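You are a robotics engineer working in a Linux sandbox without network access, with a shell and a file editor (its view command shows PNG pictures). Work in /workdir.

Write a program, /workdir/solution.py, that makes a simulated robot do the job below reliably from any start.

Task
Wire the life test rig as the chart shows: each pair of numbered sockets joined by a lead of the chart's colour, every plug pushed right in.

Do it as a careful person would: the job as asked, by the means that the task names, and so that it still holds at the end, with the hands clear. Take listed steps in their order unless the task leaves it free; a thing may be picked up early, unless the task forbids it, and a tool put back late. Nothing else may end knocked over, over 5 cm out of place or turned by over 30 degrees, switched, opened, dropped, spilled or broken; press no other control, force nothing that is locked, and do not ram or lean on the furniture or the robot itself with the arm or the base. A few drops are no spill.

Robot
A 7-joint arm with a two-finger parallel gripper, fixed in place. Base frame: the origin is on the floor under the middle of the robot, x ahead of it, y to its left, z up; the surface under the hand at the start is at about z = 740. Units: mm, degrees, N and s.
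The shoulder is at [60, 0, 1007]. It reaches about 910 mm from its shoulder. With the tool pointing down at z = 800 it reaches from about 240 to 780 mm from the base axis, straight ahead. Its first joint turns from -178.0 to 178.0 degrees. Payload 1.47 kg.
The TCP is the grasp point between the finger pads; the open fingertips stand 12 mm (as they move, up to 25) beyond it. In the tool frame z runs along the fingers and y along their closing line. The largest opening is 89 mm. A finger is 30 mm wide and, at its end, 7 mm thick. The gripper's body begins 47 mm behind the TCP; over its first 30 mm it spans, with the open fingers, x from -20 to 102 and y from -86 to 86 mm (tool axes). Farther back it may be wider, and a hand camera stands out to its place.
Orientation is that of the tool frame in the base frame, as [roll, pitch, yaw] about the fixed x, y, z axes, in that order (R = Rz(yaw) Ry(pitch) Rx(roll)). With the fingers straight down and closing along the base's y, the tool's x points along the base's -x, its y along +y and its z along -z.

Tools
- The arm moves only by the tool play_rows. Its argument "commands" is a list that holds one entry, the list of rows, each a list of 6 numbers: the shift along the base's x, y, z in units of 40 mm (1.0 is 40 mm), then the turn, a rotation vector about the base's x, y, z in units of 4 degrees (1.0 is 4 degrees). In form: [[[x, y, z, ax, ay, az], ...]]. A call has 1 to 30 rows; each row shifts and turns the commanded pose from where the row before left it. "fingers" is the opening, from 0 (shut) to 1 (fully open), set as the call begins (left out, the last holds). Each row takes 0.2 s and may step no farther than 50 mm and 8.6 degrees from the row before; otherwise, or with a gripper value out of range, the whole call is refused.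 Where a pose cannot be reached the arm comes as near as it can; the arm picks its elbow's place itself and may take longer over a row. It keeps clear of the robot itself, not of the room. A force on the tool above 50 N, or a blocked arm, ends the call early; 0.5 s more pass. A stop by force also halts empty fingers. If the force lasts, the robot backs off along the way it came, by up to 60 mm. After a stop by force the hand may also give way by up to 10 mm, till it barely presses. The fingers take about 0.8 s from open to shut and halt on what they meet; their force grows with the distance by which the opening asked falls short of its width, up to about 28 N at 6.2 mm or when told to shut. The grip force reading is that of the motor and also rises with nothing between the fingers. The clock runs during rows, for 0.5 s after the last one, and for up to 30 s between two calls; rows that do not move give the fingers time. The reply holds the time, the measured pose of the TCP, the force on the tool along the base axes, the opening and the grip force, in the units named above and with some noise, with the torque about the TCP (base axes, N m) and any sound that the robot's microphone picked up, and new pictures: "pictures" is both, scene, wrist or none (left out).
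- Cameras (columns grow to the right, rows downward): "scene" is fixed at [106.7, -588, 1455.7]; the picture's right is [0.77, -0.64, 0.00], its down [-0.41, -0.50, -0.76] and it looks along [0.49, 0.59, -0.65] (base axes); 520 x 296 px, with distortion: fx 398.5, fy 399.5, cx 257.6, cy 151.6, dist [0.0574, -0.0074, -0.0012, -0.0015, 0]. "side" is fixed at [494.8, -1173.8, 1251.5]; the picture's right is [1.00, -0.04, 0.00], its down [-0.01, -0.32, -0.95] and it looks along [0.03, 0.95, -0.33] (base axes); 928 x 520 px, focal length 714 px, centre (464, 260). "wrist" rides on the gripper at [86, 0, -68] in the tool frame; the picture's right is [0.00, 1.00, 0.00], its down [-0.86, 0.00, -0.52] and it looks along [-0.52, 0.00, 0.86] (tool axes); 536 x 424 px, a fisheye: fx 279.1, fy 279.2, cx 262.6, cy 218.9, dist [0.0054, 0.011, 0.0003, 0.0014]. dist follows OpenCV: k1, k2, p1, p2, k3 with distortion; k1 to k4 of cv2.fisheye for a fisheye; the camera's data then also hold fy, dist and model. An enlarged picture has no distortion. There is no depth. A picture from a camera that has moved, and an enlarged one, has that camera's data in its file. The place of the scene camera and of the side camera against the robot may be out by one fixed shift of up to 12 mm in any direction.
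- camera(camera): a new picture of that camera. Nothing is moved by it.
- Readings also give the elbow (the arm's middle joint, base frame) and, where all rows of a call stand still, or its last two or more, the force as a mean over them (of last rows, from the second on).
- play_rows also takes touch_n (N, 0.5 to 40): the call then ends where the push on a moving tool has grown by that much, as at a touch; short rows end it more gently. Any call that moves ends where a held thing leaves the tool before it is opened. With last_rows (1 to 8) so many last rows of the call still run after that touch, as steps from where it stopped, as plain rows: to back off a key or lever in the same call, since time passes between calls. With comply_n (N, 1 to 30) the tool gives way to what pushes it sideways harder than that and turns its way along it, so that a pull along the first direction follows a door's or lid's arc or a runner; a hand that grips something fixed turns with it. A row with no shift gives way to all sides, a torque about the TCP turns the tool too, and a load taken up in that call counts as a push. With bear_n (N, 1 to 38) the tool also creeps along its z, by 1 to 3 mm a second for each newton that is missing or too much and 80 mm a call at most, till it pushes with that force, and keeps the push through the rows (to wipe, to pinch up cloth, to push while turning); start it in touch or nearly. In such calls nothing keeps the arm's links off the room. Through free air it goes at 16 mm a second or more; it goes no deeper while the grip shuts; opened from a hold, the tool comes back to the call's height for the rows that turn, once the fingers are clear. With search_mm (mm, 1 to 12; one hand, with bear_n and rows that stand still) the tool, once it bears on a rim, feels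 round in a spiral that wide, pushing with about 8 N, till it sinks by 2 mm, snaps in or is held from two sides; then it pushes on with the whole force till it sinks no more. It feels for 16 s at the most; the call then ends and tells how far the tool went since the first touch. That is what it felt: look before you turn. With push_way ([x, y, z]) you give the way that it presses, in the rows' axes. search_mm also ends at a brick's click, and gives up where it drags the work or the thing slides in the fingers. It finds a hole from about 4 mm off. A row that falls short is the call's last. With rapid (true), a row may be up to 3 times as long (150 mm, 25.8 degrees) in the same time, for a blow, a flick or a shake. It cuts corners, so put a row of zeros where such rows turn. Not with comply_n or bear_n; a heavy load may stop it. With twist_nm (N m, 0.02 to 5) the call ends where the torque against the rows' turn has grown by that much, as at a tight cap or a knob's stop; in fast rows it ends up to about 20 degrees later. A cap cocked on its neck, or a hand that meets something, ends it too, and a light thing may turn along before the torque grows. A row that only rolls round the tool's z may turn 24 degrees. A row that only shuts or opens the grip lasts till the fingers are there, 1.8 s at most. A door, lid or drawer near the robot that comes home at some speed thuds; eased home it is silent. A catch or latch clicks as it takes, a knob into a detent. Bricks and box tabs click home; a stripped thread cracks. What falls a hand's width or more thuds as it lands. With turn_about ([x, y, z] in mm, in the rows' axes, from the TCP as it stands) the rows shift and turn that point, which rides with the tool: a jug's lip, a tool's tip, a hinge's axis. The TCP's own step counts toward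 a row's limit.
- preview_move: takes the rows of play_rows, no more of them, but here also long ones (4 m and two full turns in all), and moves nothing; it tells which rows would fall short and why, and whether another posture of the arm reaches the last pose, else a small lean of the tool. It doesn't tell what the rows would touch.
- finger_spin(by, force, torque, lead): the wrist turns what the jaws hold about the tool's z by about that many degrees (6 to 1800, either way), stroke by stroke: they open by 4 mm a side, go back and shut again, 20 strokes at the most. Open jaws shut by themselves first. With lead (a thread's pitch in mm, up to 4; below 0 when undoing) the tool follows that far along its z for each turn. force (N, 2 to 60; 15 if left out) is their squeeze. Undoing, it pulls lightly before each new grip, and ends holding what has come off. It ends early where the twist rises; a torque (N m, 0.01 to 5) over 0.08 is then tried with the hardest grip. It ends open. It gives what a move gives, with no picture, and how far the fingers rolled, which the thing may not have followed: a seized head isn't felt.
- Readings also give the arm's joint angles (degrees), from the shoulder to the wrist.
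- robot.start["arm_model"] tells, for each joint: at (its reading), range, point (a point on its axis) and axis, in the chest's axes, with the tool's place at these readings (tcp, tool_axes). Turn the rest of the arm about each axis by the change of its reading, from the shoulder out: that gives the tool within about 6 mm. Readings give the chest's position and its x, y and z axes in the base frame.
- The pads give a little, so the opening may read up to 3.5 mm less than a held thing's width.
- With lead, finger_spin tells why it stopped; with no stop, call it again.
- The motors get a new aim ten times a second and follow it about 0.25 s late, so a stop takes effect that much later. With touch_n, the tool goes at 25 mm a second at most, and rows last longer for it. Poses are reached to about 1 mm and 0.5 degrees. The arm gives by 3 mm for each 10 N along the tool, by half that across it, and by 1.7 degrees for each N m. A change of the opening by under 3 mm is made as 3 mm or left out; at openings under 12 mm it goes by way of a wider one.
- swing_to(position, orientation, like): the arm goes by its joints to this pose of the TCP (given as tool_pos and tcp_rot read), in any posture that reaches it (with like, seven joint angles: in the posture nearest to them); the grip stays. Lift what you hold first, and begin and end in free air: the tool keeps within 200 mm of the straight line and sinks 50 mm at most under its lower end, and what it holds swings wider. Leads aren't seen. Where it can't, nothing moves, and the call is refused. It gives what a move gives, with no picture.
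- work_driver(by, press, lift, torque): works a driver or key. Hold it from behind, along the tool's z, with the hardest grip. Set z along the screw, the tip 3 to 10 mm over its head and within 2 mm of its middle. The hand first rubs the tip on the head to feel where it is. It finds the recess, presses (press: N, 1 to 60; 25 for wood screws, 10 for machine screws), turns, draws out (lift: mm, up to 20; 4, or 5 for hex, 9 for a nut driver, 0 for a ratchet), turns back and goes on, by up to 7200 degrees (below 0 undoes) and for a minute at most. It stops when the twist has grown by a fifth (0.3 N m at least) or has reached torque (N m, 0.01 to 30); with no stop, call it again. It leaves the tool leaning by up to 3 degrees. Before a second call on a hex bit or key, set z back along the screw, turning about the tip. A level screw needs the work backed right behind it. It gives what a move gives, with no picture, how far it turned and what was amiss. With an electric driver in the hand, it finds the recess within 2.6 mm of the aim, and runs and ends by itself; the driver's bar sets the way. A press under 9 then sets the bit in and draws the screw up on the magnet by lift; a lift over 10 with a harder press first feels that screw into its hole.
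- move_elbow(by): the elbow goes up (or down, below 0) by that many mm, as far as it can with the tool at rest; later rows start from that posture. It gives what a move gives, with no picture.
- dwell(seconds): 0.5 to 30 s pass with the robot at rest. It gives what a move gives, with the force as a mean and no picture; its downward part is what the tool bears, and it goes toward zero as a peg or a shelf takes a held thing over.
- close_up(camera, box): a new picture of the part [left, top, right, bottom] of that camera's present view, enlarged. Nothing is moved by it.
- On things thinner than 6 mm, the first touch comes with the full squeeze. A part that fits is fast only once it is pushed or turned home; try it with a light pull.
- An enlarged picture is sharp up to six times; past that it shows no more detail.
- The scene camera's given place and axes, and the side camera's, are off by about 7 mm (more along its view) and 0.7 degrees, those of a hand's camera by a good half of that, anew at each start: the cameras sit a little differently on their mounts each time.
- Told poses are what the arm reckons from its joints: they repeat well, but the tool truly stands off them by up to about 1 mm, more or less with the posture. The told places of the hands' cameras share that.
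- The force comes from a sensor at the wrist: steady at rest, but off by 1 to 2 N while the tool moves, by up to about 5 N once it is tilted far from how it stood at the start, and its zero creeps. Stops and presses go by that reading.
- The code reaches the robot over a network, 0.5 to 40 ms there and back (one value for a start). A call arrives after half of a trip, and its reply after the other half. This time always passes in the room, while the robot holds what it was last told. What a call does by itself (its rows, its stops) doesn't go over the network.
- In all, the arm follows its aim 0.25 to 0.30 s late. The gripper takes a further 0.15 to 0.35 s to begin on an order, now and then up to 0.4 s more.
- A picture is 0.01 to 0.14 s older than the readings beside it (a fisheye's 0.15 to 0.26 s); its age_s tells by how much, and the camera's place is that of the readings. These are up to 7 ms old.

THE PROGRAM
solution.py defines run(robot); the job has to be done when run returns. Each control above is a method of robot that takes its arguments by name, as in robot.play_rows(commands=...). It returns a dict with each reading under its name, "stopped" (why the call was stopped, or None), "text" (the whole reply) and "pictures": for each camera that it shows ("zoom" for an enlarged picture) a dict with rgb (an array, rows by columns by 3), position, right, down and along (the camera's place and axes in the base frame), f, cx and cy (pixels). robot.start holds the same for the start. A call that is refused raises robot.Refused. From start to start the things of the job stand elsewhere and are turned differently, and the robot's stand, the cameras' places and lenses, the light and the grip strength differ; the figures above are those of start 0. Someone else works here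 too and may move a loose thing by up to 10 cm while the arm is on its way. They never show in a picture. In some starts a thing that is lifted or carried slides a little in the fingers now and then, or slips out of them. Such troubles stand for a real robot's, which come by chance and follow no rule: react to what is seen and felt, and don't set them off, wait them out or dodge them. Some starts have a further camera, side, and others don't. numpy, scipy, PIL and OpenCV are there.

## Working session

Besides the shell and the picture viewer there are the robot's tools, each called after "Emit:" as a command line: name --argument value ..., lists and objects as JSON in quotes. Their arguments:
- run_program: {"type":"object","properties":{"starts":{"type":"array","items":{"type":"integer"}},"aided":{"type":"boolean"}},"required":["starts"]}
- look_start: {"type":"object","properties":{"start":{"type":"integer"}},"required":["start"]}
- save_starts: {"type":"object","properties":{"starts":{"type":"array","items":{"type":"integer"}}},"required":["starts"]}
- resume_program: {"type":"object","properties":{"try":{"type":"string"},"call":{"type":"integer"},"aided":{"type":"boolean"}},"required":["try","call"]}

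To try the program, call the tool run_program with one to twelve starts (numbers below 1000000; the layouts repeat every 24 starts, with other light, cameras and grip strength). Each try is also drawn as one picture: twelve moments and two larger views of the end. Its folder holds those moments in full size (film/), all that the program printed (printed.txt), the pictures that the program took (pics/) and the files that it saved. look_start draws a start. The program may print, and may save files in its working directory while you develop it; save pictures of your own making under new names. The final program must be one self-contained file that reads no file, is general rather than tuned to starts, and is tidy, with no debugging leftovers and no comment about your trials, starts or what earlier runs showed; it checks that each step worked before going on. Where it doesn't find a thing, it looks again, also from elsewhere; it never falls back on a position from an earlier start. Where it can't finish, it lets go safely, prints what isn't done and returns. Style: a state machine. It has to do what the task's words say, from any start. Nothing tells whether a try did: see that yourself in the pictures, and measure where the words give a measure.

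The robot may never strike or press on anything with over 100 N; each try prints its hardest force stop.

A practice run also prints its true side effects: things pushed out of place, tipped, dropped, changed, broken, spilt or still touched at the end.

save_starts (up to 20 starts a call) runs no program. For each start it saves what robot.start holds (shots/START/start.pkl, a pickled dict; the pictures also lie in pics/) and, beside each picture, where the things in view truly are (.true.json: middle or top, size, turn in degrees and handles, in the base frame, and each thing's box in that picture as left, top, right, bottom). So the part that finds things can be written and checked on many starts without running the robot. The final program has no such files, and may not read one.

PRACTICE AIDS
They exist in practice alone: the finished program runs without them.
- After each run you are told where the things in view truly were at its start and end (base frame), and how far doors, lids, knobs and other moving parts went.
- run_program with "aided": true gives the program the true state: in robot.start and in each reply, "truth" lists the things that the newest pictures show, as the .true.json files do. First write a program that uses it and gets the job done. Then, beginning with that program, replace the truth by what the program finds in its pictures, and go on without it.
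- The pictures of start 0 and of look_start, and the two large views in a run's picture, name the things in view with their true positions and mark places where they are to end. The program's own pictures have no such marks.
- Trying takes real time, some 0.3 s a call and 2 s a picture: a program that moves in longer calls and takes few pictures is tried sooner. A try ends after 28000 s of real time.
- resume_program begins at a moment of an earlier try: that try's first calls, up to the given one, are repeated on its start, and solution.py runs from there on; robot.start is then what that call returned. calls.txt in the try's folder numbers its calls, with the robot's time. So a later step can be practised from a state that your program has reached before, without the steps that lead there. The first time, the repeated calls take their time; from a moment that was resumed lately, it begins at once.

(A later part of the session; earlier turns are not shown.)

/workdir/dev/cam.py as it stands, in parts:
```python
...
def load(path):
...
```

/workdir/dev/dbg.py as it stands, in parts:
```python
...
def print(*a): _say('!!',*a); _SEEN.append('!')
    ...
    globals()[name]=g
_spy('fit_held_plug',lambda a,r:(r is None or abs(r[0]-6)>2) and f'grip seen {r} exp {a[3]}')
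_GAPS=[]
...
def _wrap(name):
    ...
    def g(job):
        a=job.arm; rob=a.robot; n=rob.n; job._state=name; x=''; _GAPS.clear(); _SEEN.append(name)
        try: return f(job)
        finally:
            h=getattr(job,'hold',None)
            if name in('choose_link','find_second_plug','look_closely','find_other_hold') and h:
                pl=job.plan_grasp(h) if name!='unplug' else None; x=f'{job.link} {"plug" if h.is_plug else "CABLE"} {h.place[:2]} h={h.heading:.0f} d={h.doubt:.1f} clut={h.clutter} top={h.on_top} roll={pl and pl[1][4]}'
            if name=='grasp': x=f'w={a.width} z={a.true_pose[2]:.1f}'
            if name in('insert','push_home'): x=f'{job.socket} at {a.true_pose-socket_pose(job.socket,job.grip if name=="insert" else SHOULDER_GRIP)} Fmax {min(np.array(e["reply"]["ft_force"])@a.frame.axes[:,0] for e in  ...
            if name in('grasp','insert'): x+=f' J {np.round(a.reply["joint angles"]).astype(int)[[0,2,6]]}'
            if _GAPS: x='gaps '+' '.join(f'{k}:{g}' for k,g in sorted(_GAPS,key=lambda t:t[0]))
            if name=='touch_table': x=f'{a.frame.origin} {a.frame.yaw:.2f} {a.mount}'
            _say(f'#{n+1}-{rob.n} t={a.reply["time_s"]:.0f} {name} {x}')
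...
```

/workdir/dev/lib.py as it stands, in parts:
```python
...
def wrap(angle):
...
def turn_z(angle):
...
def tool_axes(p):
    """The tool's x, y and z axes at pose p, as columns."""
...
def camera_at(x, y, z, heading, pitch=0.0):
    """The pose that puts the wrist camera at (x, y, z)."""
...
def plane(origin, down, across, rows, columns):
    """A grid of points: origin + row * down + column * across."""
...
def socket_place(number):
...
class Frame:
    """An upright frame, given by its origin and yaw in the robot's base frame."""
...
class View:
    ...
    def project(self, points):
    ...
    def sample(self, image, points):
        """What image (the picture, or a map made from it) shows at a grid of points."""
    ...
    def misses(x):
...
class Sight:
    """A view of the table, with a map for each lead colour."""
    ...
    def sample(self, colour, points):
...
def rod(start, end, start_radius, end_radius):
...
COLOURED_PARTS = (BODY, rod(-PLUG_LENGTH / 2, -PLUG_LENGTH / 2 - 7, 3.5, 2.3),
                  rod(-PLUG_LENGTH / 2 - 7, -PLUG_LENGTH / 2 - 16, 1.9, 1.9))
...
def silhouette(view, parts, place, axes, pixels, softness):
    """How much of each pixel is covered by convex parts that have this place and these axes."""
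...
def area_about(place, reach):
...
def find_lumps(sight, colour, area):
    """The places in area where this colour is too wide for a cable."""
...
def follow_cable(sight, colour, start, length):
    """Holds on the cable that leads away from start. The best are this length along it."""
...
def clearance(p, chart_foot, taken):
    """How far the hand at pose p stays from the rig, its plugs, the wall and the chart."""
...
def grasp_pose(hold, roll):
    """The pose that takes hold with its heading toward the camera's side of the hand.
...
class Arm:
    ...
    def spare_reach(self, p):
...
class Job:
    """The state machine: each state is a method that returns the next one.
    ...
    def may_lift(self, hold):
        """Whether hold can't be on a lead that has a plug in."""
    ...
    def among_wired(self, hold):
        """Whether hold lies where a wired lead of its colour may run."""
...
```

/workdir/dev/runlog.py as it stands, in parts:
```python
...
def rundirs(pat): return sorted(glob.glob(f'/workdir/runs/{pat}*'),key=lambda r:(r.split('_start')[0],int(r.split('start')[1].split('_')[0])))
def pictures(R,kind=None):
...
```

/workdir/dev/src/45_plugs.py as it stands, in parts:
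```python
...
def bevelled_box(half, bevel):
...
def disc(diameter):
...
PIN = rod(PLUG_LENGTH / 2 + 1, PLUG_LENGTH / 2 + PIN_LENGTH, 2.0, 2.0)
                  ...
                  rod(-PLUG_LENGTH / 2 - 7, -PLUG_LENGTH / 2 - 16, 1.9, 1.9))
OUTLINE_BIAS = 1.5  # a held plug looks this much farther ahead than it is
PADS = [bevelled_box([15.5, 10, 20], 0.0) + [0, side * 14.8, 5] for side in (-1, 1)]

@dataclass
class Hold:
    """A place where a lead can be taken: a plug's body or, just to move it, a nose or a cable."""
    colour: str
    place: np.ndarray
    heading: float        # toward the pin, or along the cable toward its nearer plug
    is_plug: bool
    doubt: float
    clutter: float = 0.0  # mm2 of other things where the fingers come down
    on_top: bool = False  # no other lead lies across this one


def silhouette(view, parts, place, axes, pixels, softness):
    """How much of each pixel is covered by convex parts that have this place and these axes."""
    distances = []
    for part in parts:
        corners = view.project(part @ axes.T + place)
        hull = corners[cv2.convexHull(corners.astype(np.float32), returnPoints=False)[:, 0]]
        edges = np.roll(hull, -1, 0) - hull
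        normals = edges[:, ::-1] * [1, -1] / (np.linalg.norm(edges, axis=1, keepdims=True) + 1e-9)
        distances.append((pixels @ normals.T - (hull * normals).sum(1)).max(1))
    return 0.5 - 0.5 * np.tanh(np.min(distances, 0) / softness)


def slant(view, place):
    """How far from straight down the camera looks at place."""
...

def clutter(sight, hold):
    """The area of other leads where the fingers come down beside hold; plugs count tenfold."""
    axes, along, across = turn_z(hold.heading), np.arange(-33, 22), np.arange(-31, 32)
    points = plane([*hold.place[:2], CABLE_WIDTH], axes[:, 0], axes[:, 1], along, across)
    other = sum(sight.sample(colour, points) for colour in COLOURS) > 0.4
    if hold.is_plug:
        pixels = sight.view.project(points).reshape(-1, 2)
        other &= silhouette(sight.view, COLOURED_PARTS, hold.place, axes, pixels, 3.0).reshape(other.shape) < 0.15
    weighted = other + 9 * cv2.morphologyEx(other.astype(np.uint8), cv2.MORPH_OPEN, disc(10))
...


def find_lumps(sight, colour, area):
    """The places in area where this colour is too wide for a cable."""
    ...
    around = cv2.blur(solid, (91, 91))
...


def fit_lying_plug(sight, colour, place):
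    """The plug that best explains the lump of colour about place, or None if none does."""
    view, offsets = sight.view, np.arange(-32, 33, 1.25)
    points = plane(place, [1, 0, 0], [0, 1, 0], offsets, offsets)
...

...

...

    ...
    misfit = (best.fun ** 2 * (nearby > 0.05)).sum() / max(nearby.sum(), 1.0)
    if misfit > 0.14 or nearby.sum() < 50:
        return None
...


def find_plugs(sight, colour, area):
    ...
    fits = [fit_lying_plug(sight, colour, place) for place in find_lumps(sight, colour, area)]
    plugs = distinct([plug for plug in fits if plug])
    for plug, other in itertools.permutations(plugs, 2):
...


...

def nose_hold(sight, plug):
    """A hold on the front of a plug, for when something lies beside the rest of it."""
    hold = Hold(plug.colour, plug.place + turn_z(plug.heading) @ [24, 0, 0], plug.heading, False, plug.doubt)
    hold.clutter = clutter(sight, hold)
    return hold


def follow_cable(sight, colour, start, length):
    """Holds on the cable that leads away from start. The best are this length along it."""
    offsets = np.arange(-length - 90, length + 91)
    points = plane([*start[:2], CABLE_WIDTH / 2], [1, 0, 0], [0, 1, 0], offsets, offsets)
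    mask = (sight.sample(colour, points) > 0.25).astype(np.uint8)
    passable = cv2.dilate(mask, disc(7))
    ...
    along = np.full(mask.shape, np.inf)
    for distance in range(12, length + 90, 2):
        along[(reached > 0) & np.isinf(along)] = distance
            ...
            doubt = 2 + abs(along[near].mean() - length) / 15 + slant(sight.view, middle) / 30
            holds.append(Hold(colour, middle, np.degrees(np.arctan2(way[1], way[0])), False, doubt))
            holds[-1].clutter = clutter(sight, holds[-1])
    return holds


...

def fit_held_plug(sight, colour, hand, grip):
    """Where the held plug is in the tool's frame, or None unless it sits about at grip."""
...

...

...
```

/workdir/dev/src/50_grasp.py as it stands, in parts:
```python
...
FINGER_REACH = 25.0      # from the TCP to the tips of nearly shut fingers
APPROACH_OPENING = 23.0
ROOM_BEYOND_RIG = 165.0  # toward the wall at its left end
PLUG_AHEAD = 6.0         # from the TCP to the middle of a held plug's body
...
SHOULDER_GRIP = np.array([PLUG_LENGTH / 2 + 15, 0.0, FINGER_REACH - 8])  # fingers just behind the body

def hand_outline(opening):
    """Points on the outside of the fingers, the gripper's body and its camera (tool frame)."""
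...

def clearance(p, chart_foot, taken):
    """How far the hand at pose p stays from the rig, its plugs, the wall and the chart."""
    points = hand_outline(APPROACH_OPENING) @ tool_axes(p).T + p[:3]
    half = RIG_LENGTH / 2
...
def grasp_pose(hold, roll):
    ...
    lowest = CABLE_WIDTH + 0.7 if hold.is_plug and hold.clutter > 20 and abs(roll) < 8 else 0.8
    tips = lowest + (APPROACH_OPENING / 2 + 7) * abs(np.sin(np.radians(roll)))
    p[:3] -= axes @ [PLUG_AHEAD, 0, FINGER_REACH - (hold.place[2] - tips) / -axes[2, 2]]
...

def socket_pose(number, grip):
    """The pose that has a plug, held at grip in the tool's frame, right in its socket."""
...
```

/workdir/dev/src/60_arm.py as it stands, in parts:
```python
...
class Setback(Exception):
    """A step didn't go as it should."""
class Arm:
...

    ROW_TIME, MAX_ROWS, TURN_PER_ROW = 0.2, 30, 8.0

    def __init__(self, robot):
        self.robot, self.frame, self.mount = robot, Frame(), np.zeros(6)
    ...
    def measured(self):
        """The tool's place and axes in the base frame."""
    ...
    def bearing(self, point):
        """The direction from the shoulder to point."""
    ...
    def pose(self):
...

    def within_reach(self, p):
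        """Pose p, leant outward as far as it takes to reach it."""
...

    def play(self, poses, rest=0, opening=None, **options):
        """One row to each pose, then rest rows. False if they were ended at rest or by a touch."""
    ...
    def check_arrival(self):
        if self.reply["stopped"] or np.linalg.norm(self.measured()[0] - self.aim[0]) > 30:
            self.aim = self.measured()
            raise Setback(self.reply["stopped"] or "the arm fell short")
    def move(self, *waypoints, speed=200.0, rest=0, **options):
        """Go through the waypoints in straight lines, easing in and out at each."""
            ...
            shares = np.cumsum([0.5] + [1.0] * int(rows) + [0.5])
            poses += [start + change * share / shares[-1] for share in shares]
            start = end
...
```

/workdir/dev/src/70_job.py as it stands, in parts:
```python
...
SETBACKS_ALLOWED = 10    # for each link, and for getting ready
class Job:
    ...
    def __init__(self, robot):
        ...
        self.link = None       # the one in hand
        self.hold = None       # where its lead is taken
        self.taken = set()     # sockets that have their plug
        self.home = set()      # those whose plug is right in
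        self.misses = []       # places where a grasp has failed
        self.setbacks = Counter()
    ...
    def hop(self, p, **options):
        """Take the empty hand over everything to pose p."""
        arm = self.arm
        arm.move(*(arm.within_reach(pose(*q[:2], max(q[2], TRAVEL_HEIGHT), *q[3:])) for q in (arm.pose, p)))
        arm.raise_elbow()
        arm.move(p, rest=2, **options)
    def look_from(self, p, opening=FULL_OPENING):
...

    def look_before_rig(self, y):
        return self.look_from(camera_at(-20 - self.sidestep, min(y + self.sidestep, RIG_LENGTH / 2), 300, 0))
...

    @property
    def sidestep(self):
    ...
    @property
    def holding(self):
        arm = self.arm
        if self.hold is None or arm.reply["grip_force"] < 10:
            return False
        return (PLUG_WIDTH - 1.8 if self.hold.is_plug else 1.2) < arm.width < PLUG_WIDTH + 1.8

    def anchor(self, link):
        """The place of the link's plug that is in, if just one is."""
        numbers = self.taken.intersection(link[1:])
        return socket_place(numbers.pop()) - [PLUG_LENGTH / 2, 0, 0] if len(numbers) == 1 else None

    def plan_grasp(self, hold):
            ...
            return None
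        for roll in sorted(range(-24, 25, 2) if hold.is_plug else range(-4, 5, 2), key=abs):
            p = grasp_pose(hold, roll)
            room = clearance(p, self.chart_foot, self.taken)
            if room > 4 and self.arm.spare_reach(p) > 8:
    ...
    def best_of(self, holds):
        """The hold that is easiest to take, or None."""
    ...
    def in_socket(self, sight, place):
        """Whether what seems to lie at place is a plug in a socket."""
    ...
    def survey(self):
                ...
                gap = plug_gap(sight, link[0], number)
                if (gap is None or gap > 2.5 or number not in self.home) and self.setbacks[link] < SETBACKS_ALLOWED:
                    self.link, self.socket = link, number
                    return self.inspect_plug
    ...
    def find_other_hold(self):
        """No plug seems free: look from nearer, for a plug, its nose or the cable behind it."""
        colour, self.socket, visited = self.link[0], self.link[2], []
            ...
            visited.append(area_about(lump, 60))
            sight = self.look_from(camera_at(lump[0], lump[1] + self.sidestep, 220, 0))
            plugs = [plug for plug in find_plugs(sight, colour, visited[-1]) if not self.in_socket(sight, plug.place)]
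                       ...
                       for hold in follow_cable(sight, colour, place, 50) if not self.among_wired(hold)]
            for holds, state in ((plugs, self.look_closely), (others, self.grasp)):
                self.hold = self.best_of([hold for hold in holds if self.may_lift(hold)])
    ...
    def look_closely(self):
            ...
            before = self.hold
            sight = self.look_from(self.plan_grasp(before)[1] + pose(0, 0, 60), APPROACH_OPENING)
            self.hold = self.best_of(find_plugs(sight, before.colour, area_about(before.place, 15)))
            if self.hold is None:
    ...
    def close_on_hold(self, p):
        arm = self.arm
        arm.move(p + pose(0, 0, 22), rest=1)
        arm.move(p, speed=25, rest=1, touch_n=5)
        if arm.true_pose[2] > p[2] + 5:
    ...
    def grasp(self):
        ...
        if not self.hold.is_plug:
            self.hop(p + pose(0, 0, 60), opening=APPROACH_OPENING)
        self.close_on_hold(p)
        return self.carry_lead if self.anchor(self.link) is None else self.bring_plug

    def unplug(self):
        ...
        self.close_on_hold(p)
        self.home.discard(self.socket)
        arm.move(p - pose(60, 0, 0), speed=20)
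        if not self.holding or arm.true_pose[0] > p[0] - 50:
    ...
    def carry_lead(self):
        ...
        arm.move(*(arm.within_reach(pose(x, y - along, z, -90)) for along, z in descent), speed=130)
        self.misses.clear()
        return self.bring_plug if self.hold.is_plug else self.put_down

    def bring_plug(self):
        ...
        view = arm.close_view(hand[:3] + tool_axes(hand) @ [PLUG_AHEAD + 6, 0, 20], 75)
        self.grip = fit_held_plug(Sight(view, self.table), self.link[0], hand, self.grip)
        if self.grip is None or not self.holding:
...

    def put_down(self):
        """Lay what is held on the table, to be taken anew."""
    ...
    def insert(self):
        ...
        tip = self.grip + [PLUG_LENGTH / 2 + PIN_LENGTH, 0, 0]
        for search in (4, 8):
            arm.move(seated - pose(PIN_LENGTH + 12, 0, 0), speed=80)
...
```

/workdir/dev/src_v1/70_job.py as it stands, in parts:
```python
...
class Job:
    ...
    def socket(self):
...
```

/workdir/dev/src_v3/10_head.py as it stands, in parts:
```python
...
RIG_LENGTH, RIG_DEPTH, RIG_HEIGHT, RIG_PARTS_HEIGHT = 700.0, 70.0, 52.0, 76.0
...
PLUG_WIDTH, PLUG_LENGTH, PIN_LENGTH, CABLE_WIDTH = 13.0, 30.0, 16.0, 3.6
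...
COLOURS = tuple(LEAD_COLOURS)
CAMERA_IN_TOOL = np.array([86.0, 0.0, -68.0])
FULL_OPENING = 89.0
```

View /workdir/dev/t.png

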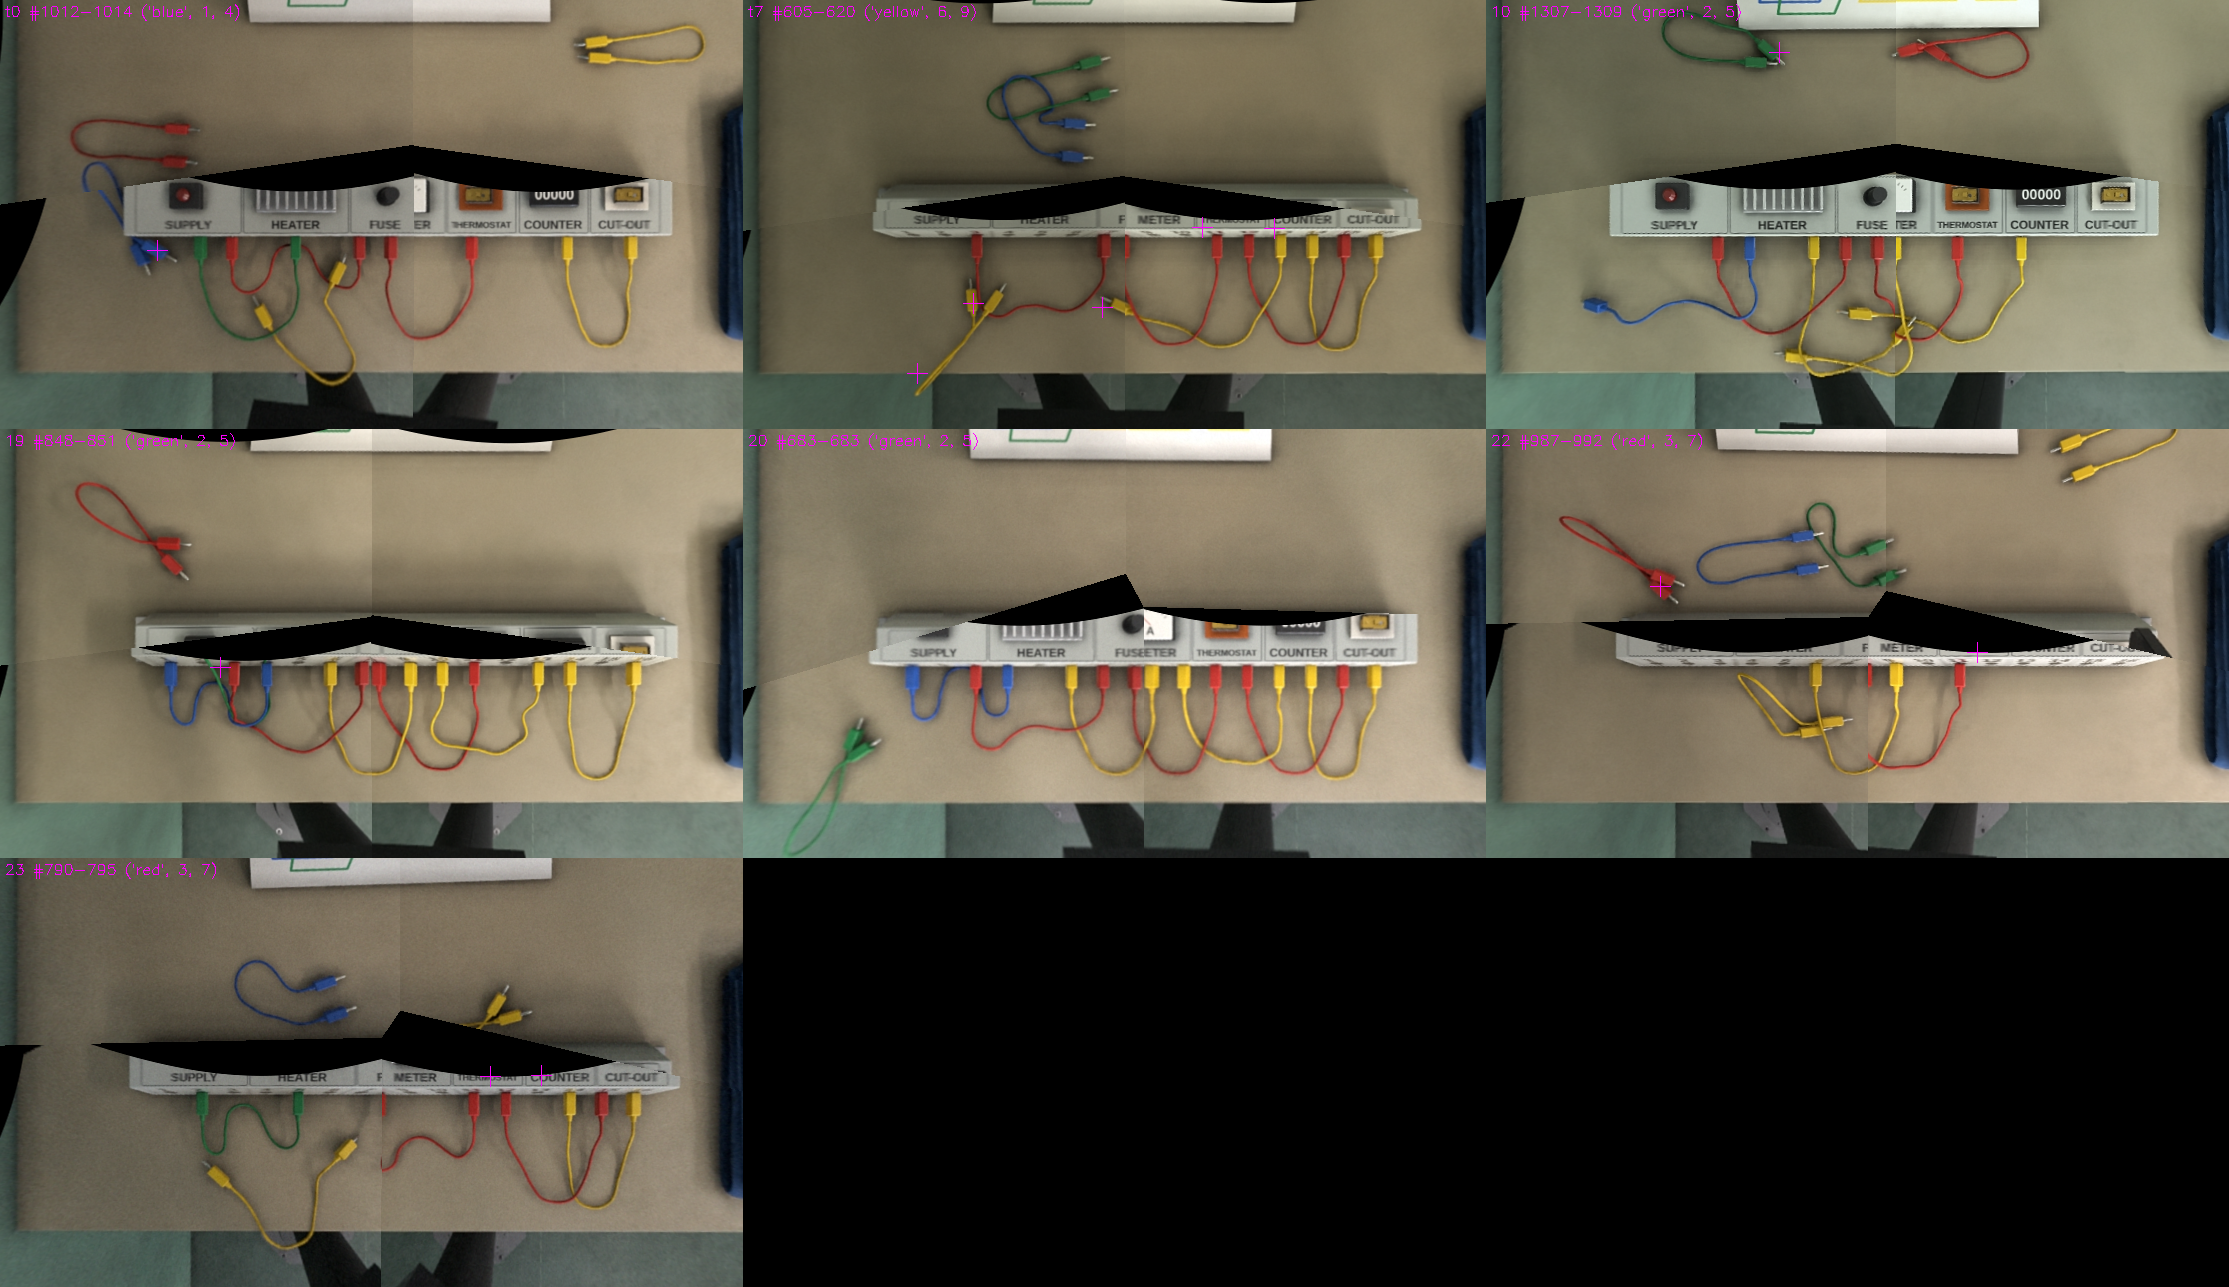

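```bash
cd /workdir/dev; cp -r src src_v4; cat > e1.py <<'E'
from runlog import *
import sys,re
FAT=(rod(-15,15,9,9),*COLOURED_PARTS[1:])
def fit2(sight, colour, place):
    view, offsets = sight.view, np.arange(-32, 33, 1.25)
    points = plane(place, [1, 0, 0], [0, 1, 0], offsets, offsets)
    pixels, seen = view.project(points).reshape(-1, 2), sight.sample(colour, points).ravel()
    seen = np.clip(seen / max(np.percentile(seen, 96), 0.1), 0, 1)
    softness = 1.2 + 0.3 * view.focal[0] / np.linalg.norm(place - view.place)
    out=[]
    for parts,z in((COLOURED_PARTS,6.5),(FAT,10)):
        def cover(x, softness=softness):
            return silhouette(view, parts, np.r_[x[:2], z], turn_z(x[2]), pixels, softness)
        def fit(heading):
            return least_squares(lambda x: cover(x) - seen, [*place[:2], heading], x_scale=[1, 1, 4],loss="soft_l1", f_scale=0.3, xtol=1e-4, max_nfev=12)
        first = min(range(0, 360, 20), key=lambda a: ((cover([*place[:2], a]) - seen) ** 2).sum())
        best = min(fit(first), fit(first + 180), key=lambda result: result.cost)
        nearby = cover(best.x, 3 * softness)
        out.append(((best.fun ** 2 * (nearby > 0.05)).sum() / max(nearby.sum(), 1.0),best.cost,best.x))
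    return out
res=[]
for R in rundirs('023_start1')[:3]+rundirs('024'):
    L={e['n']:e for e in pickle.load(open(R+'/calls.pkl','rb'))}
    for e,v in pictures(R):
        if e['state']=='look_closely':
            h=e['hold']; s=Sight(v,e['job']['table']); l=find_lumps(s,h['colour'],area_about(h['place'],22))
            k=e['n']+1; w=None
            while k in L and L[k]['state']=='grasp': w=L[k]['reply']['width']; k+=1
            if not l: continue
            f=fit2(s,h['colour'],min(l,key=lambda p:np.linalg.norm(p-h['place'])))
            res.append((R[-11:],e['n'],w,f))
            if w is None or not 12<w<13.8 or f[0][0]>0.06 or f[1][1]<f[0][1]:
                print(R[-11:],e['n'],h['colour'],w,'flat %.3f fat %.3f ratio %.2f'%(f[0][0],f[1][0],f[1][1]/f[0][1]),f[1][2]-f[0][2])
print(len(res),np.percentile([f[0][0] for *_,w,f in res if w and 12<w<13.8],[10,50,90,99]))
E
time python3 e1.py | awk 'NR<=70 || /^[0-9]+ \[/'
```

```text
/024_start0 212 red 23.1 flat 0.106 fat 0.111 ratio 1.26 [ 0.53 -0.67 -0.02]
/024_start0 332 red 16.5 flat 0.066 fat 0.140 ratio 2.40 [ 1.02 -0.83  0.81]
/024_start0 498 yellow None flat 0.179 fat 0.094 ratio 0.83 [ 0.05 -2.45 -2.9 ]
/024_start0 540 yellow None flat 0.170 fat 0.181 ratio 1.30 [-0.46 -2.13 -3.82]
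/024_start0 575 yellow None flat 0.164 fat 0.179 ratio 1.32 [-0.48 -2.01 -3.7 ]
/024_start0 610 yellow 17.2 flat 0.096 fat 0.099 ratio 1.49 [ 2.89 -1.3  -0.43]
/024_start0 631 yellow None flat 0.159 fat 0.092 ratio 0.87 [ 0.84 -1.99 -2.96]
/024_start0 677 yellow None flat 0.141 fat 0.103 ratio 0.99 [ 0.28 -1.73 -2.13]
/024_start0 695 yellow None flat 0.130 fat 0.089 ratio 1.05 [ 3.01 -1.88 -0.43]
/024_start0 712 yellow None flat 0.157 fat 0.100 ratio 0.93 [ 0.61 -1.98 -3.27]
/024_start0 730 yellow None flat 0.146 fat 0.093 ratio 0.90 [ 0.75 -1.95 -1.12]
/024_start0 749 yellow 12.8 flat 0.126 fat 0.081 ratio 0.99 [ 2.46 -1.69 -0.51]
/024_start7 40 yellow 13.3 flat 0.061 fat 0.135 ratio 2.10 [-0.45  1.29 -0.39]
/024_start7 214 yellow 14.0 flat 0.056 fat 0.098 ratio 1.95 [ 1.18 -1.25  0.51]
/024_start7 235 yellow 13.3 flat 0.069 fat 0.094 ratio 1.54 [ 0.36 -1.82 -0.66]
/024_start7 459 red 13.3 flat 0.071 fat 0.207 ratio 3.92 [ 0.27  0.57 -0.51]
024_start10 65 yellow 13.2 flat 0.073 fat 0.104 ratio 1.91 [0.93 0.84 0.36]
024_start10 231 yellow None flat 0.160 fat 0.296 ratio 2.11 [-0.73 -1.95 -3.87]
024_start10 273 yellow None flat 0.151 fat 0.093 ratio 0.86 [0.16 0.86 0.45]
024_start10 345 yellow 13.2 flat 0.120 fat 0.127 ratio 1.29 [ 0.02 -1.36 -1.64]
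024_start10 642 yellow 13.7 flat 0.113 fat 0.056 ratio 0.83 [ 1.01 -0.92  1.26]
024_start10 725 red 12.8 flat 0.066 fat 0.205 ratio 1.44 [ 1.53 -0.14  1.92]
024_start10 827 yellow 22.8 flat 0.065 fat 0.183 ratio 2.05 [ 0.31  1.6  -0.19]
024_start10 846 yellow 13.2 flat 0.068 fat 0.178 ratio 2.30 [0.2  1.54 0.08]
024_start10 906 yellow 23.2 flat 0.069 fat 0.151 ratio 1.93 [ 1.34  0.94 -0.16]
024_start10 922 yellow 13.2 flat 0.068 fat 0.150 ratio 1.69 [0.42 1.2  0.84]
024_start10 1124 blue 13.2 flat 0.081 fat 0.088 ratio 1.17 [-2.09 -0.5  -0.09]
024_start10 1185 blue 16.8 flat 0.112 fat 0.081 ratio 1.02 [-0.92  0.5  -0.28]
024_start10 1204 blue 17.2 flat 0.114 fat 0.080 ratio 0.99 [-0.83  0.6  -0.46]
024_start10 1249 blue 13.2 flat 0.102 fat 0.105 ratio 1.36 [ -1.05   0.53 359.84]
024_start10 1330 green None flat 0.044 fat 0.363 ratio 1.19 [   2.46   -4.95 -160.8 ]
024_start10 1368 green None flat 0.038 fat 0.361 ratio 1.22 [   2.15   -4.53 -161.24]
024_start18 596 red 0.0 flat 0.073 fat 0.233 ratio 3.23 [ 1.21 -0.01  1.57]
024_start18 617 red 13.2 flat 0.067 fat 0.144 ratio 2.34 [ 1.44 -0.44  0.82]
024_start18 675 red 23.2 flat 0.022 fat 0.163 ratio 8.50 [-0.26 -1.45  0.11]
024_start18 695 red 13.2 flat 0.098 fat 0.108 ratio 1.25 [ 0.91 -0.57  0.01]
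024_start18 857 blue 17.1 flat 0.112 fat 0.068 ratio 0.87 [-1.12  0.21  0.06]
024_start18 879 blue 17.1 flat 0.111 fat 0.068 ratio 0.87 [-1.11  0.2   0.04]
024_start19 288 red 22.9 flat 0.116 fat 0.136 ratio 1.32 [-0.15 -0.74 -2.24]
024_start19 344 red 13.3 flat 0.060 fat 0.133 ratio 2.35 [ 0.74 -0.69  0.27]
024_start19 456 yellow 13.3 flat 0.069 fat 0.208 ratio 3.85 [ 0.49  1.28 -0.52]
024_start19 647 red 13.3 flat 0.097 fat 0.214 ratio 2.28 [-1.56  0.4   0.77]
024_start19 729 red 13.3 flat 0.063 fat 0.153 ratio 3.08 [-0.42  1.35 -0.3 ]
024_start20 528 blue 22.6 flat 0.028 fat 0.136 ratio 4.39 [-0.81  1.74  1.3 ]
024_start20 588 blue 22.6 flat 0.113 fat 0.085 ratio 1.04 [ 0.9   1.25 -0.47]
024_start20 606 blue 22.6 flat 0.117 fat 0.089 ratio 1.06 [ 0.84  1.3  -0.23]
024_start22 309 yellow None flat 0.142 fat 0.085 ratio 0.85 [0.17 0.63 0.25]
024_start22 324 yellow None flat 0.146 fat 0.089 ratio 0.87 [0.1  0.8  0.48]
024_start22 369 yellow None flat 0.233 fat 0.099 ratio 0.67 [-0.73 -1.21 -1.67]
024_start22 387 yellow None flat 0.242 fat 0.103 ratio 0.68 [-0.62 -1.06 -1.89]
024_start22 607 red 16.4 flat 0.069 fat 0.124 ratio 2.32 [ 0.87 -0.68  0.46]
024_start22 653 red 17.6 flat 0.106 fat 0.094 ratio 1.20 [-0.32  0.86  0.19]
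024_start22 923 red 13.1 flat 0.127 fat 0.134 ratio 1.44 [ 0.14 -1.08 -1.9 ]
024_start22 1066 red None flat 0.163 fat 0.291 ratio 2.39 [ 0.16  0.48 -0.45]
024_start22 1084 red None flat 0.168 fat 0.290 ratio 2.36 [0.22 0.11 0.04]
024_start22 1292 green 13.1 flat 0.064 fat 0.230 ratio 1.34 [-1.27 -0.38 -1.68]
024_start22 1456 green 18.0 flat 0.106 fat 0.077 ratio 1.00 [-0.7  -0.08 -0.22]
024_start22 1508 green 18.0 flat 0.100 fat 0.078 ratio 1.08 [-0.82 -0.37  0.37]
024_start23 94 red 12.8 flat 0.091 fat 0.228 ratio 1.66 [ 2.32  3.41 -0.89]
024_start23 272 yellow 13.2 flat 0.095 fat 0.178 ratio 1.13 [-0.46 -0.73  0.4 ]
024_start23 343 yellow 23.6 flat 0.126 fat 0.086 ratio 0.94 [ 0.16 -1.59 -2.56]
024_start23 362 yellow None flat 0.141 fat 0.084 ratio 0.86 [ 0.37 -2.09 -2.29]
024_start23 379 yellow 22.8 flat 0.049 fat 0.185 ratio 3.52 [ 1.    0.64 -0.67]
024_start23 616 red 14.0 flat 0.111 fat 0.081 ratio 1.01 [ 0.64 -0.73  0.8 ]
024_start23 645 red 18.0 flat 0.114 fat 0.081 ratio 0.98 [ 0.39 -0.82  0.21]
024_start23 666 red 17.6 flat 0.114 fat 0.085 ratio 1.02 [ 0.5  -0.69  0.48]
309 [0.02 0.04 0.06 0.12]
real	1m1.623s
user	1m0.455s
sys	0m0.912s
```

```bash
cd /workdir/dev; cat > d25.py <<'E'
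from runlog import *
import sys
class Rb: pass
for a in sys.argv[1:]:
    r,*ns=a.split(':'); R=rundirs(r)[0]
    rb=Rb(); rb.start=pickle.load(open(f'/workdir/shots/{r.split("start")[1]}/start.pkl','rb'))
    for e,v in pictures(R):
        if str(e['n']) in ns:
            j=Job(rb); vars(j).update(e['job']); j.misses=[]; j.arm.frame=Frame(*e['frame']); c=j.link[0]; s=Sight(v,j.table)
            for l in find_lumps(s,c,area_about(v.place,70)):
                H=follow_cable(s,c,l,50); print(r,e['n'],l,len(H))
                for h in sorted(H,key=lambda h:h.doubt)[::max(1,len(H)//7)]:
                    p=grasp_pose(h,0); print('   ',h.place[:2].round(),round(h.heading),'clut',h.clutter,'room %.0f reach %.0f'%(clearance(p,j.chart_foot,j.taken),j.arm.spare_reach(p)),j.among_wired(h),j.may_lift(h))
E
ls ../shots | tr '\n' ' '; python3 d25.py 024_start10:1309 024_start0:1014 024_start22:989 024_start19:851
```

```text
0 1 10 11 12 13 14 15 16 17 18 19 2 20 21 22 23 3 4 5 6 7 8 9 024_start10 1309 [243.41 182.5    6.5 ] 77
    [285. 195.] -121 clut 0 room -21 reach -44 False True
    [288. 203.] -107 clut 0 room -11 reach -49 False True
    [292. 216.] -101 clut 0 room -15 reach -56 False True
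    [247. 261.] -99 clut 0 room 21 reach -34 False True
    [300. 245.] -115 clut 0 room -10 reach -76 False True
    [256. 290.] -117 clut 0 room 30 reach -55 False True
    [264. 301.] -131 clut 10 room 38 reach -68 False True
024_start10 1309 [259.41 167.5    6.5 ] 79
    [290. 207.] -104 clut 0 room -14 reach -52 False True
    [245. 225.] -93 clut 0 room 19 reach -16 False True
    [245. 236.] -93 clut 0 room 19 reach -20 False True
    [299. 243.] -113 clut 0 room -11 reach -74 False True
    [247. 261.] -99 clut 0 room 21 reach -34 False True
    [250. 275.] -106 clut 0 room 24 reach -43 False True
    [255. 287.] -115 clut 0 room 29 reach -53 False True
    [314. 291.] -84 clut 51 room -5 reach -105 False True
024_start0 1014 [-21.73 363.     6.5 ] 0
024_start22 989 [118.65 316.59   6.5 ] 0
024_start19 851 [ 30.53 290.81   6.5 ] 31
    [-10. 260.] 34 clut 412 room -12 reach 231 False True
    [-13. 258.] 32 clut 590 room -13 reach 234 False True
    [-20. 254.] 27 clut 1265 room -6 reach 243 False True
    [-27. 251.] 23 clut 1330 room -9 reach 250 False True
    [-37. 247.] 19 clut 1214 room -12 reach 260 False True
    [-46. 244.] 18 clut 693 room -6 reach 268 False True
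    [-55. 241.] 20 clut 94 room 1 reach 277 False True
    [-64. 237.] 25 clut 43 room 8 reach 287 False True
024_start19 851 [ 35.53 200.81   6.5 ] 0
```

```bash
cd /workdir/dev; cat > ed5.py <<'E'
import re
def sub(f,a,b,n=1):
    s=open('src/'+f).read(); assert s.count(a)>=1,(f,a); assert n!=1 or s.count(a)==1,(f,a,s.count(a)); open('src/'+f,'w').write(s.replace(a,b))
def between(f,a,b,new):
    s=open('src/'+f).read(); i=s.index(a); j=s.index(b,i) if b else len(s); open('src/'+f,'w').write(s[:i]+new+s[j:])
E
python3 - <<'E'
from ed5 import *
sub('10_head.py','FULL_OPENING = 89.0','FULL_OPENING, APPROACH_OPENING = 89.0, 23.0')
sub('50_grasp.py','APPROACH_OPENING = 23.0\n','')
f='45_plugs.py'
sub(f,'''OUTLINE_BIAS = 1.5  # a held plug looks this much farther ahead than it is
''','''SHARP_BODY = bevelled_box([PLUG_LENGTH / 2, PLUG_WIDTH / 2, PLUG_WIDTH / 2], 1.5)  # as in a close-up
OUTLINE_BIAS = 1.3  # a held plug looks this much farther ahead than it is
''')
between(f,'class Hold:','def silhouette','''class Hold:
    """A place where a lead can be taken: a plug's body or, just to move it, any other part."""
    colour: str
    place: np.ndarray
    heading: float        # toward the pin, or along the cable toward its nearer plug
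    is_plug: bool
    doubt: float
    opening: float = APPROACH_OPENING
    clutter: float = 0.0  # mm2 of other things where the fingers come down
    on_top: bool = False  # no other lead lies across this one


''')
between(f,'def clutter(','def find_lumps','''def with_clutter(sight, hold):
    """Hold, with the area of other leads where the fingers come down; plugs count tenfold."""
    axes, along, across = turn_z(hold.heading), np.arange(-33, 22), np.arange(-40, 41)
    points = plane([*hold.place[:2], CABLE_WIDTH], axes[:, 0], axes[:, 1], along, across)
    other = sum(sight.sample(colour, points) for colour in COLOURS) > 0.4
    if hold.is_plug:
        pixels = sight.view.project(points).reshape(-1, 2)
        other &= silhouette(sight.view, COLOURED_PARTS, hold.place, axes, pixels, 3.0).reshape(other.shape) < 0.15
    weighted = other + 9 * cv2.morphologyEx(other.astype(np.uint8), cv2.MORPH_OPEN, disc(10))
    hold.clutter = int(weighted[10:-10, abs(abs(across) - hold.opening / 2 - 2.5) <= 5].sum())
    return hold


''')
sub(f,'''def fit_lying_plug(sight, colour, place):
    """The plug that best explains the lump of colour about place, or None if none does."""
''','''def fit_lying_plug(sight, colour, place, tolerance):
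    """The plug that best explains the lump of colour about place, or None if none does.

    One that fits only loosely may be lying on an edge, and gets more room between the fingers."""
''')
between(f,'    if misfit > 0.14','    plugs = distinct','''    if misfit > tolerance or nearby.sum() < 50:
        return None
    return with_clutter(sight, Hold(colour, np.r_[best.x[:2], place[2]], wrap(best.x[2]), True,
                                    10 * misfit + slant(view, place) / 30, APPROACH_OPENING + 8 * (misfit > 0.1)))


def find_plugs(sight, colour, area, tolerance=0.14):
    """The plugs of one colour that lie on the table within area."""
    fits = [fit_lying_plug(sight, colour, place, tolerance) for place in find_lumps(sight, colour, area)]
''')
between(f,'def nose_hold','def follow_cable','''def nose_hold(sight, plug):
    """A hold on the front of a plug, for when something lies beside the rest of it."""
    place = plug.place + turn_z(plug.heading) @ [24, 0, 0]
    return with_clutter(sight, Hold(plug.colour, place, plug.heading, False, plug.doubt))


def heap_holds(sight, colour, place):
    """Wide holds on plugs that lie on each other."""
    return [with_clutter(sight, Hold(colour, place, heading, False, 9.0, 45.0)) for heading in range(-180, 180, 20)]


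''')
sub(f,'offsets = np.arange(-length - 90, length + 91)','offsets = np.arange(-length - 130, length + 131)')
sub(f,'range(12, length + 90, 2)','range(12, length + 130, 2)')
sub(f,'''            holds.append(Hold(colour, middle, np.degrees(np.arctan2(way[1], way[0])), False, doubt))
            holds[-1].clutter = clutter(sight, holds[-1])
''','''            holds.append(with_clutter(sight, Hold(colour, middle, np.degrees(np.arctan2(*way[::-1])), False, doubt)))
''')
between(f,'def fit_held_plug',None,'''def fit_held_plug(sight, colour, hand, grip, width):
    """The held plug's place in the tool's frame and how far its nose droops; None unless it is near grip.

    A plug that rested on its pin or on an edge when it was taken sits that much higher in the fingers."""
    view, share, axes = sight.view, sight.shares[colour], tool_axes(hand)
    plateau = cv2.dilate(cv2.GaussianBlur(share, (0, 0), 2), np.ones((15, 15), np.uint8))
    rows, columns = np.mgrid[0:share.shape[0]:2, share.shape[1] // 4:share.shape[1] * 3 // 4:3]
    pixels = np.c_[columns.ravel(), rows.ravel()]
    seen = np.minimum(share / np.maximum(plateau, 0.4), 1)[rows, columns].ravel()
    extra = max(width - PLUG_WIDTH - 0.3, 0)
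    on_edge = np.degrees(np.arcsin(min((1 + extra / PLUG_WIDTH) ** 2 - 1, 1))) / 2

    def middle(ahead, aside, droop):
        return grip + [ahead, aside, -(extra + PLUG_LENGTH * np.sin(np.radians(max(droop, 0)))) / 2]

    def cover(x, spin, softness):
        place = hand[:3] + axes @ middle(*x)
        turned = axes @ Rotation.from_euler("YX", [-x[2], spin], degrees=True).as_matrix()
        return (silhouette(view, [SHARP_BODY], place, turned, pixels, softness)
                * (1 - silhouette(view, [PIN], place, turned, pixels, softness)))

    def fit(spin):
        x, weight = np.zeros(3), 1.0
        for softness, stiffness in ((12.0, 1.0), (4.0, 0.0), (2.5, 0.0)):
            x = least_squares(lambda x: np.r_[(cover(x, spin, softness) - seen) * weight, stiffness * x[2]], x,
                              x_scale=[1, 1, 4], loss="soft_l1", f_scale=0.3, xtol=1e-4, max_nfev=15).x
            tail = rod(-40, 2 - PLUG_LENGTH / 2, 3.8, 3.8) + grip + [x[0], 0, -2]
            pads = [pad + [0, side * extra / 2, 0] for pad, side in zip(PADS, (-1, 1))]
            weight = 1 - silhouette(view, [*pads, tail], hand[:3] + axes[:, 1] * x[1], axes, pixels, 1.0)
        nearby = cover(x, spin, 16.0)
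        return (((cover(x, spin, 2.5) - seen) * weight) ** 2 * (nearby > 0.05)).sum() / max(nearby.sum(), 1.0), *x

    misfit, ahead, _, droop = min(map(fit, {on_edge, -on_edge}))
    droop *= abs(droop) > 3
    return (middle(ahead - OUTLINE_BIAS, 0, droop), droop) if misfit < 0.12 and ahead < 9 and -9 < droop < 20 else None


''')
f='50_grasp.py'
sub(f,'def clearance(p, chart_foot, taken):','def clearance(p, opening, chart_foot, taken):')
sub(f,'hand_outline(APPROACH_OPENING)','hand_outline(opening)')
sub(f,'(APPROACH_OPENING / 2 + 7)','(hold.opening / 2 + 7)')
between(f,'def socket_pose',None,'''def socket_pose(number, grip, droop=0.0):
    """The pose that has a plug, held at grip in the tool's frame, level and right in its socket."""
    p = pose(*socket_place(number) - [PLUG_LENGTH / 2, 0, 0], pitch=droop)
    p[:3] -= tool_axes(p) @ grip
    return p


''')
f='60_arm.py'
between(f,'    def within_reach','    def play','''    def within_reach(self, p, spare=20.0):
        """Pose p, leant outward as far as it takes to reach it."""
        side = np.radians(self.bearing(p) - p[3])
        for lean in range(70):
            leant = p + pose(0, 0, 0, 0, lean * np.sin(side), lean * np.cos(side))
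            if self.spare_reach(leant) > spare:
                break
        return leant

''')
sub(f,'''        if self.reply["stopped"] or np.linalg.norm(self.measured()[0] - self.aim[0]) > 30:
''','''        short = np.linalg.norm(self.measured()[0] - self.aim[0]) - self.GIVE * np.linalg.norm(self.force)
        if self.reply["stopped"] or short > 30:
''')
sub(f,'''    ROW_TIME, MAX_ROWS, TURN_PER_ROW = 0.2, 30, 8.0
''','''    ROW_TIME, MAX_ROWS, TURN_PER_ROW = 0.2, 30, 8.0
    GIVE = 0.8  # mm for each N
''')
sub(f,'poses += [start + change * share / shares[-1] for share in shares]','poses += [self.within_reach(start + change * share / shares[-1], 4) for share in shares[:-1]] + [end]')
f='70_job.py'
sub(f,'''        self.misses = [] ''','''        self.checked = set()   # those that have been inspected since the last setback
        self.misses = [] ''')
between(f,'    def look_before_rig','    @property','''    def look_at(self, x, y, height, pitch=0.0):
        """Look down from above (x, y), or from as near to it as keeps the hand off the wall."""
        y = np.clip(y + self.sidestep, -RIG_LENGTH / 2 - 50, RIG_LENGTH / 2)
        return self.look_from(camera_at(np.clip(x, -120, 280), y, height, 0, pitch))

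    def look_before_rig(self, y):
        return self.look_at(-20 - self.sidestep, y, 300)

    def look_behind_rig(self, y):
        return self.look_at(190 - self.sidestep, y, 300, 16)

''')
between(f,'    def holding','    def anchor','''    def holding(self):
        """Whether the fingers are shut on the hold and nothing else. A plug may be held by its edges."""
        arm, hold = self.arm, self.hold
        if hold is None or arm.reply["grip_force"] < 10:
            return False
        widest = hold.opening - (8.2 if hold.clutter > 20 else 3.5)
        if hold.is_plug:
            return PLUG_WIDTH - 1.8 < arm.width < min(widest, 1.5 * PLUG_WIDTH)
        return 1.2 < arm.width < widest

''')
sub(f,'room = clearance(p, self.chart_foot, self.taken)','room = clearance(p, hold.opening, self.chart_foot, self.taken)')
sub(f,'''        for roll in sorted(range(-24, 25, 2) if hold.is_plug else range(-4, 5, 2), key=abs):
''','''        steepest = 24 if hold.place[2] > CABLE_WIDTH else 4
        for roll in sorted(range(-steepest, steepest + 1, 2), key=abs):
''')
sub(f,'''                if (gap is None or gap > 2.5 or number not in self.home) and self.setbacks[link] < SETBACKS_ALLOWED:
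''','''                doubtful = (gap is None or gap > 2.5) and number not in self.checked
                if (doubtful or number not in self.home) and self.setbacks[link] < SETBACKS_ALLOWED:
''')
between(f,'            sight = self.look_from(camera_at(lump[0]','            for holds, state','''            sight = self.look_at(*lump[:2], 220)
            plugs = [plug for plug in find_plugs(sight, colour, visited[-1]) if not self.in_socket(sight, plug.place)]
            others = [nose_hold(sight, plug) for plug in plugs]
            others += [hold for place in find_lumps(sight, colour, visited[-1]) if not self.in_socket(sight, place)
                       for hold in follow_cable(sight, colour, place, 50) + heap_holds(sight, colour, place)
                       if not self.among_wired(hold)]
''')
sub(f,'for a plug, its nose or the cable behind it','for a plug or any other hold on a lead')
sub(f,'''pose(0, 0, 60), APPROACH_OPENING)
            self.hold = self.best_of(find_plugs(sight, before.colour, area_about(before.place, 15)))''','''pose(0, 0, 60), before.opening)
            self.hold = self.best_of(find_plugs(sight, before.colour, area_about(before.place, 20), 0.25))''')
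sub(f,'''        arm.move(p + pose(0, 0, 22), rest=1)
''','''        arm.move(p + pose(0, 0, 22), rest=2, opening=self.hold.opening)
''')
sub(f,'''            self.hop(p + pose(0, 0, 60), opening=APPROACH_OPENING)
        self.close_on_hold(p)
        return self.carry''','''            self.hop(self.arm.within_reach(p + pose(0, 0, 60)), opening=self.hold.opening)
        self.close_on_hold(p)
        return self.carry''')
between(f,'        self.grip = fit_held_plug','    def put_down','''        seat = fit_held_plug(Sight(view, self.table), self.link[0], hand, self.grip, arm.width)
        if seat is None or not self.holding:
            raise Setback("the plug has slid in the fingers")
        self.seated = socket_pose(self.socket, *seat)
        if clearance(self.seated, APPROACH_OPENING, self.chart_foot, ()) < 1.5:
            raise Setback("the plug sits too far back in the fingers")
        return self.insert

''')
sub(f,'''        self.hold = None
        self.setbacks[self.link] += 1
        arm.move(*''','''        self.hold = None
        arm.move(*''')
sub(f,'''        self.misses.clear()
        return self.bring_plug if''','''        self.misses.clear()
        self.setbacks[self.link] += not self.hold.is_plug
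        return self.bring_plug if''')
between(f,'''        arm = self.arm
        seated = socket_pose(self.socket, self.grip)''','        for search in','''        arm, seated = self.arm, self.seated
        tip = (socket_place(self.socket) + [PIN_LENGTH, 0, 0] - seated[:3]) @ tool_axes(seated)
''')
sub(f,'''        self.home.discard(self.socket)
        if gap is None:''','''        self.checked.add(self.socket)
        self.home.discard(self.socket)
        if gap is None:''')
sub(f,'''        arm = self.arm
        if self.holding and''','''        arm = self.arm
        self.checked.clear()
        if self.holding and''')
s=open('dbg.py').read()
s=s.replace("(r is None or abs(r[0]-6)>2) and f'grip seen {r} exp {a[3]}'","(r is None or abs(r[0][0]-6)>2 or r[1] or a[4]>13.6) and f'grip seen {r and r[0]} droop {r and round(r[1],1)} exp {a[3]} w {a[4]}'")
s=s.replace('a.true_pose-socket_pose(job.socket,job.grip if name=="insert" else SHOULDER_GRIP)','a.true_pose-(job.seated if name=="insert" else socket_pose(job.socket,SHOULDER_GRIP))')
open('dbg.py','w').write(s)
E
./build.sh; grep -h "out of reach" -l ../runs/02*/calls.txt | head; python3 - <<'E'
import pickle,glob,collections
c=collections.Counter()
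for f in glob.glob('/workdir/runs/02[2-4]*/calls.pkl'):
    for e in pickle.load(open(f,'rb')):
        for k in e['reply']: c[k]+=1
        if any('reach' in k or 'short' in k for k in e['reply']): print(f[14:26],e['n'],e['state'],len(e['kw'].get('commands',[[]])[0]),[v for k,v in e['reply'].items() if 'reach' in k or 'short' in k])
print(c)
E
```

```text
1269 ../solution.py
024_start10/ 959 carry_lead 28 ['row 12 (row 12: the arm is stretched; short by 10.0 mm and 4.0 degrees)']
Counter({'stopped': 15011, 'text': 15011, 'time_s': 12189, 'tool_pos': 12189, 'tcp_rot': 12189, 'ft_force': 12189, 'wrist_torque': 12189, 'width': 12189, 'grip_force': 12189, 'joint angles': 12189, 'elbow': 12189, 'chest position': 12189, 'chest axes': 12189, "joints allow a turn about the tool's z of": 11624, 'mean force': 4584, 'taken': 2474, 'the tool went since the first touch': 391, 'stopped in row 4': 378, 'heard': 313, '3.27 times; it has an f, cx and cy of its own': 307, 'stops so far': 143, '3.26 times; it has an f, cx and cy of its own': 41, 'stopped in row 7': 25, 'stopped in row 14': 17, 'stopped in row 6': 8, 'stopped in row 15': 5, 'stopped in row 17': 5, 'stopped in row 5': 5, 'stopped in row 18': 2, 'stopped in row 2': 2, 'stopped in row 3': 1, 'stopped in row 9': 1, 'out of reach, approached as far as the arm can': 1})
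```

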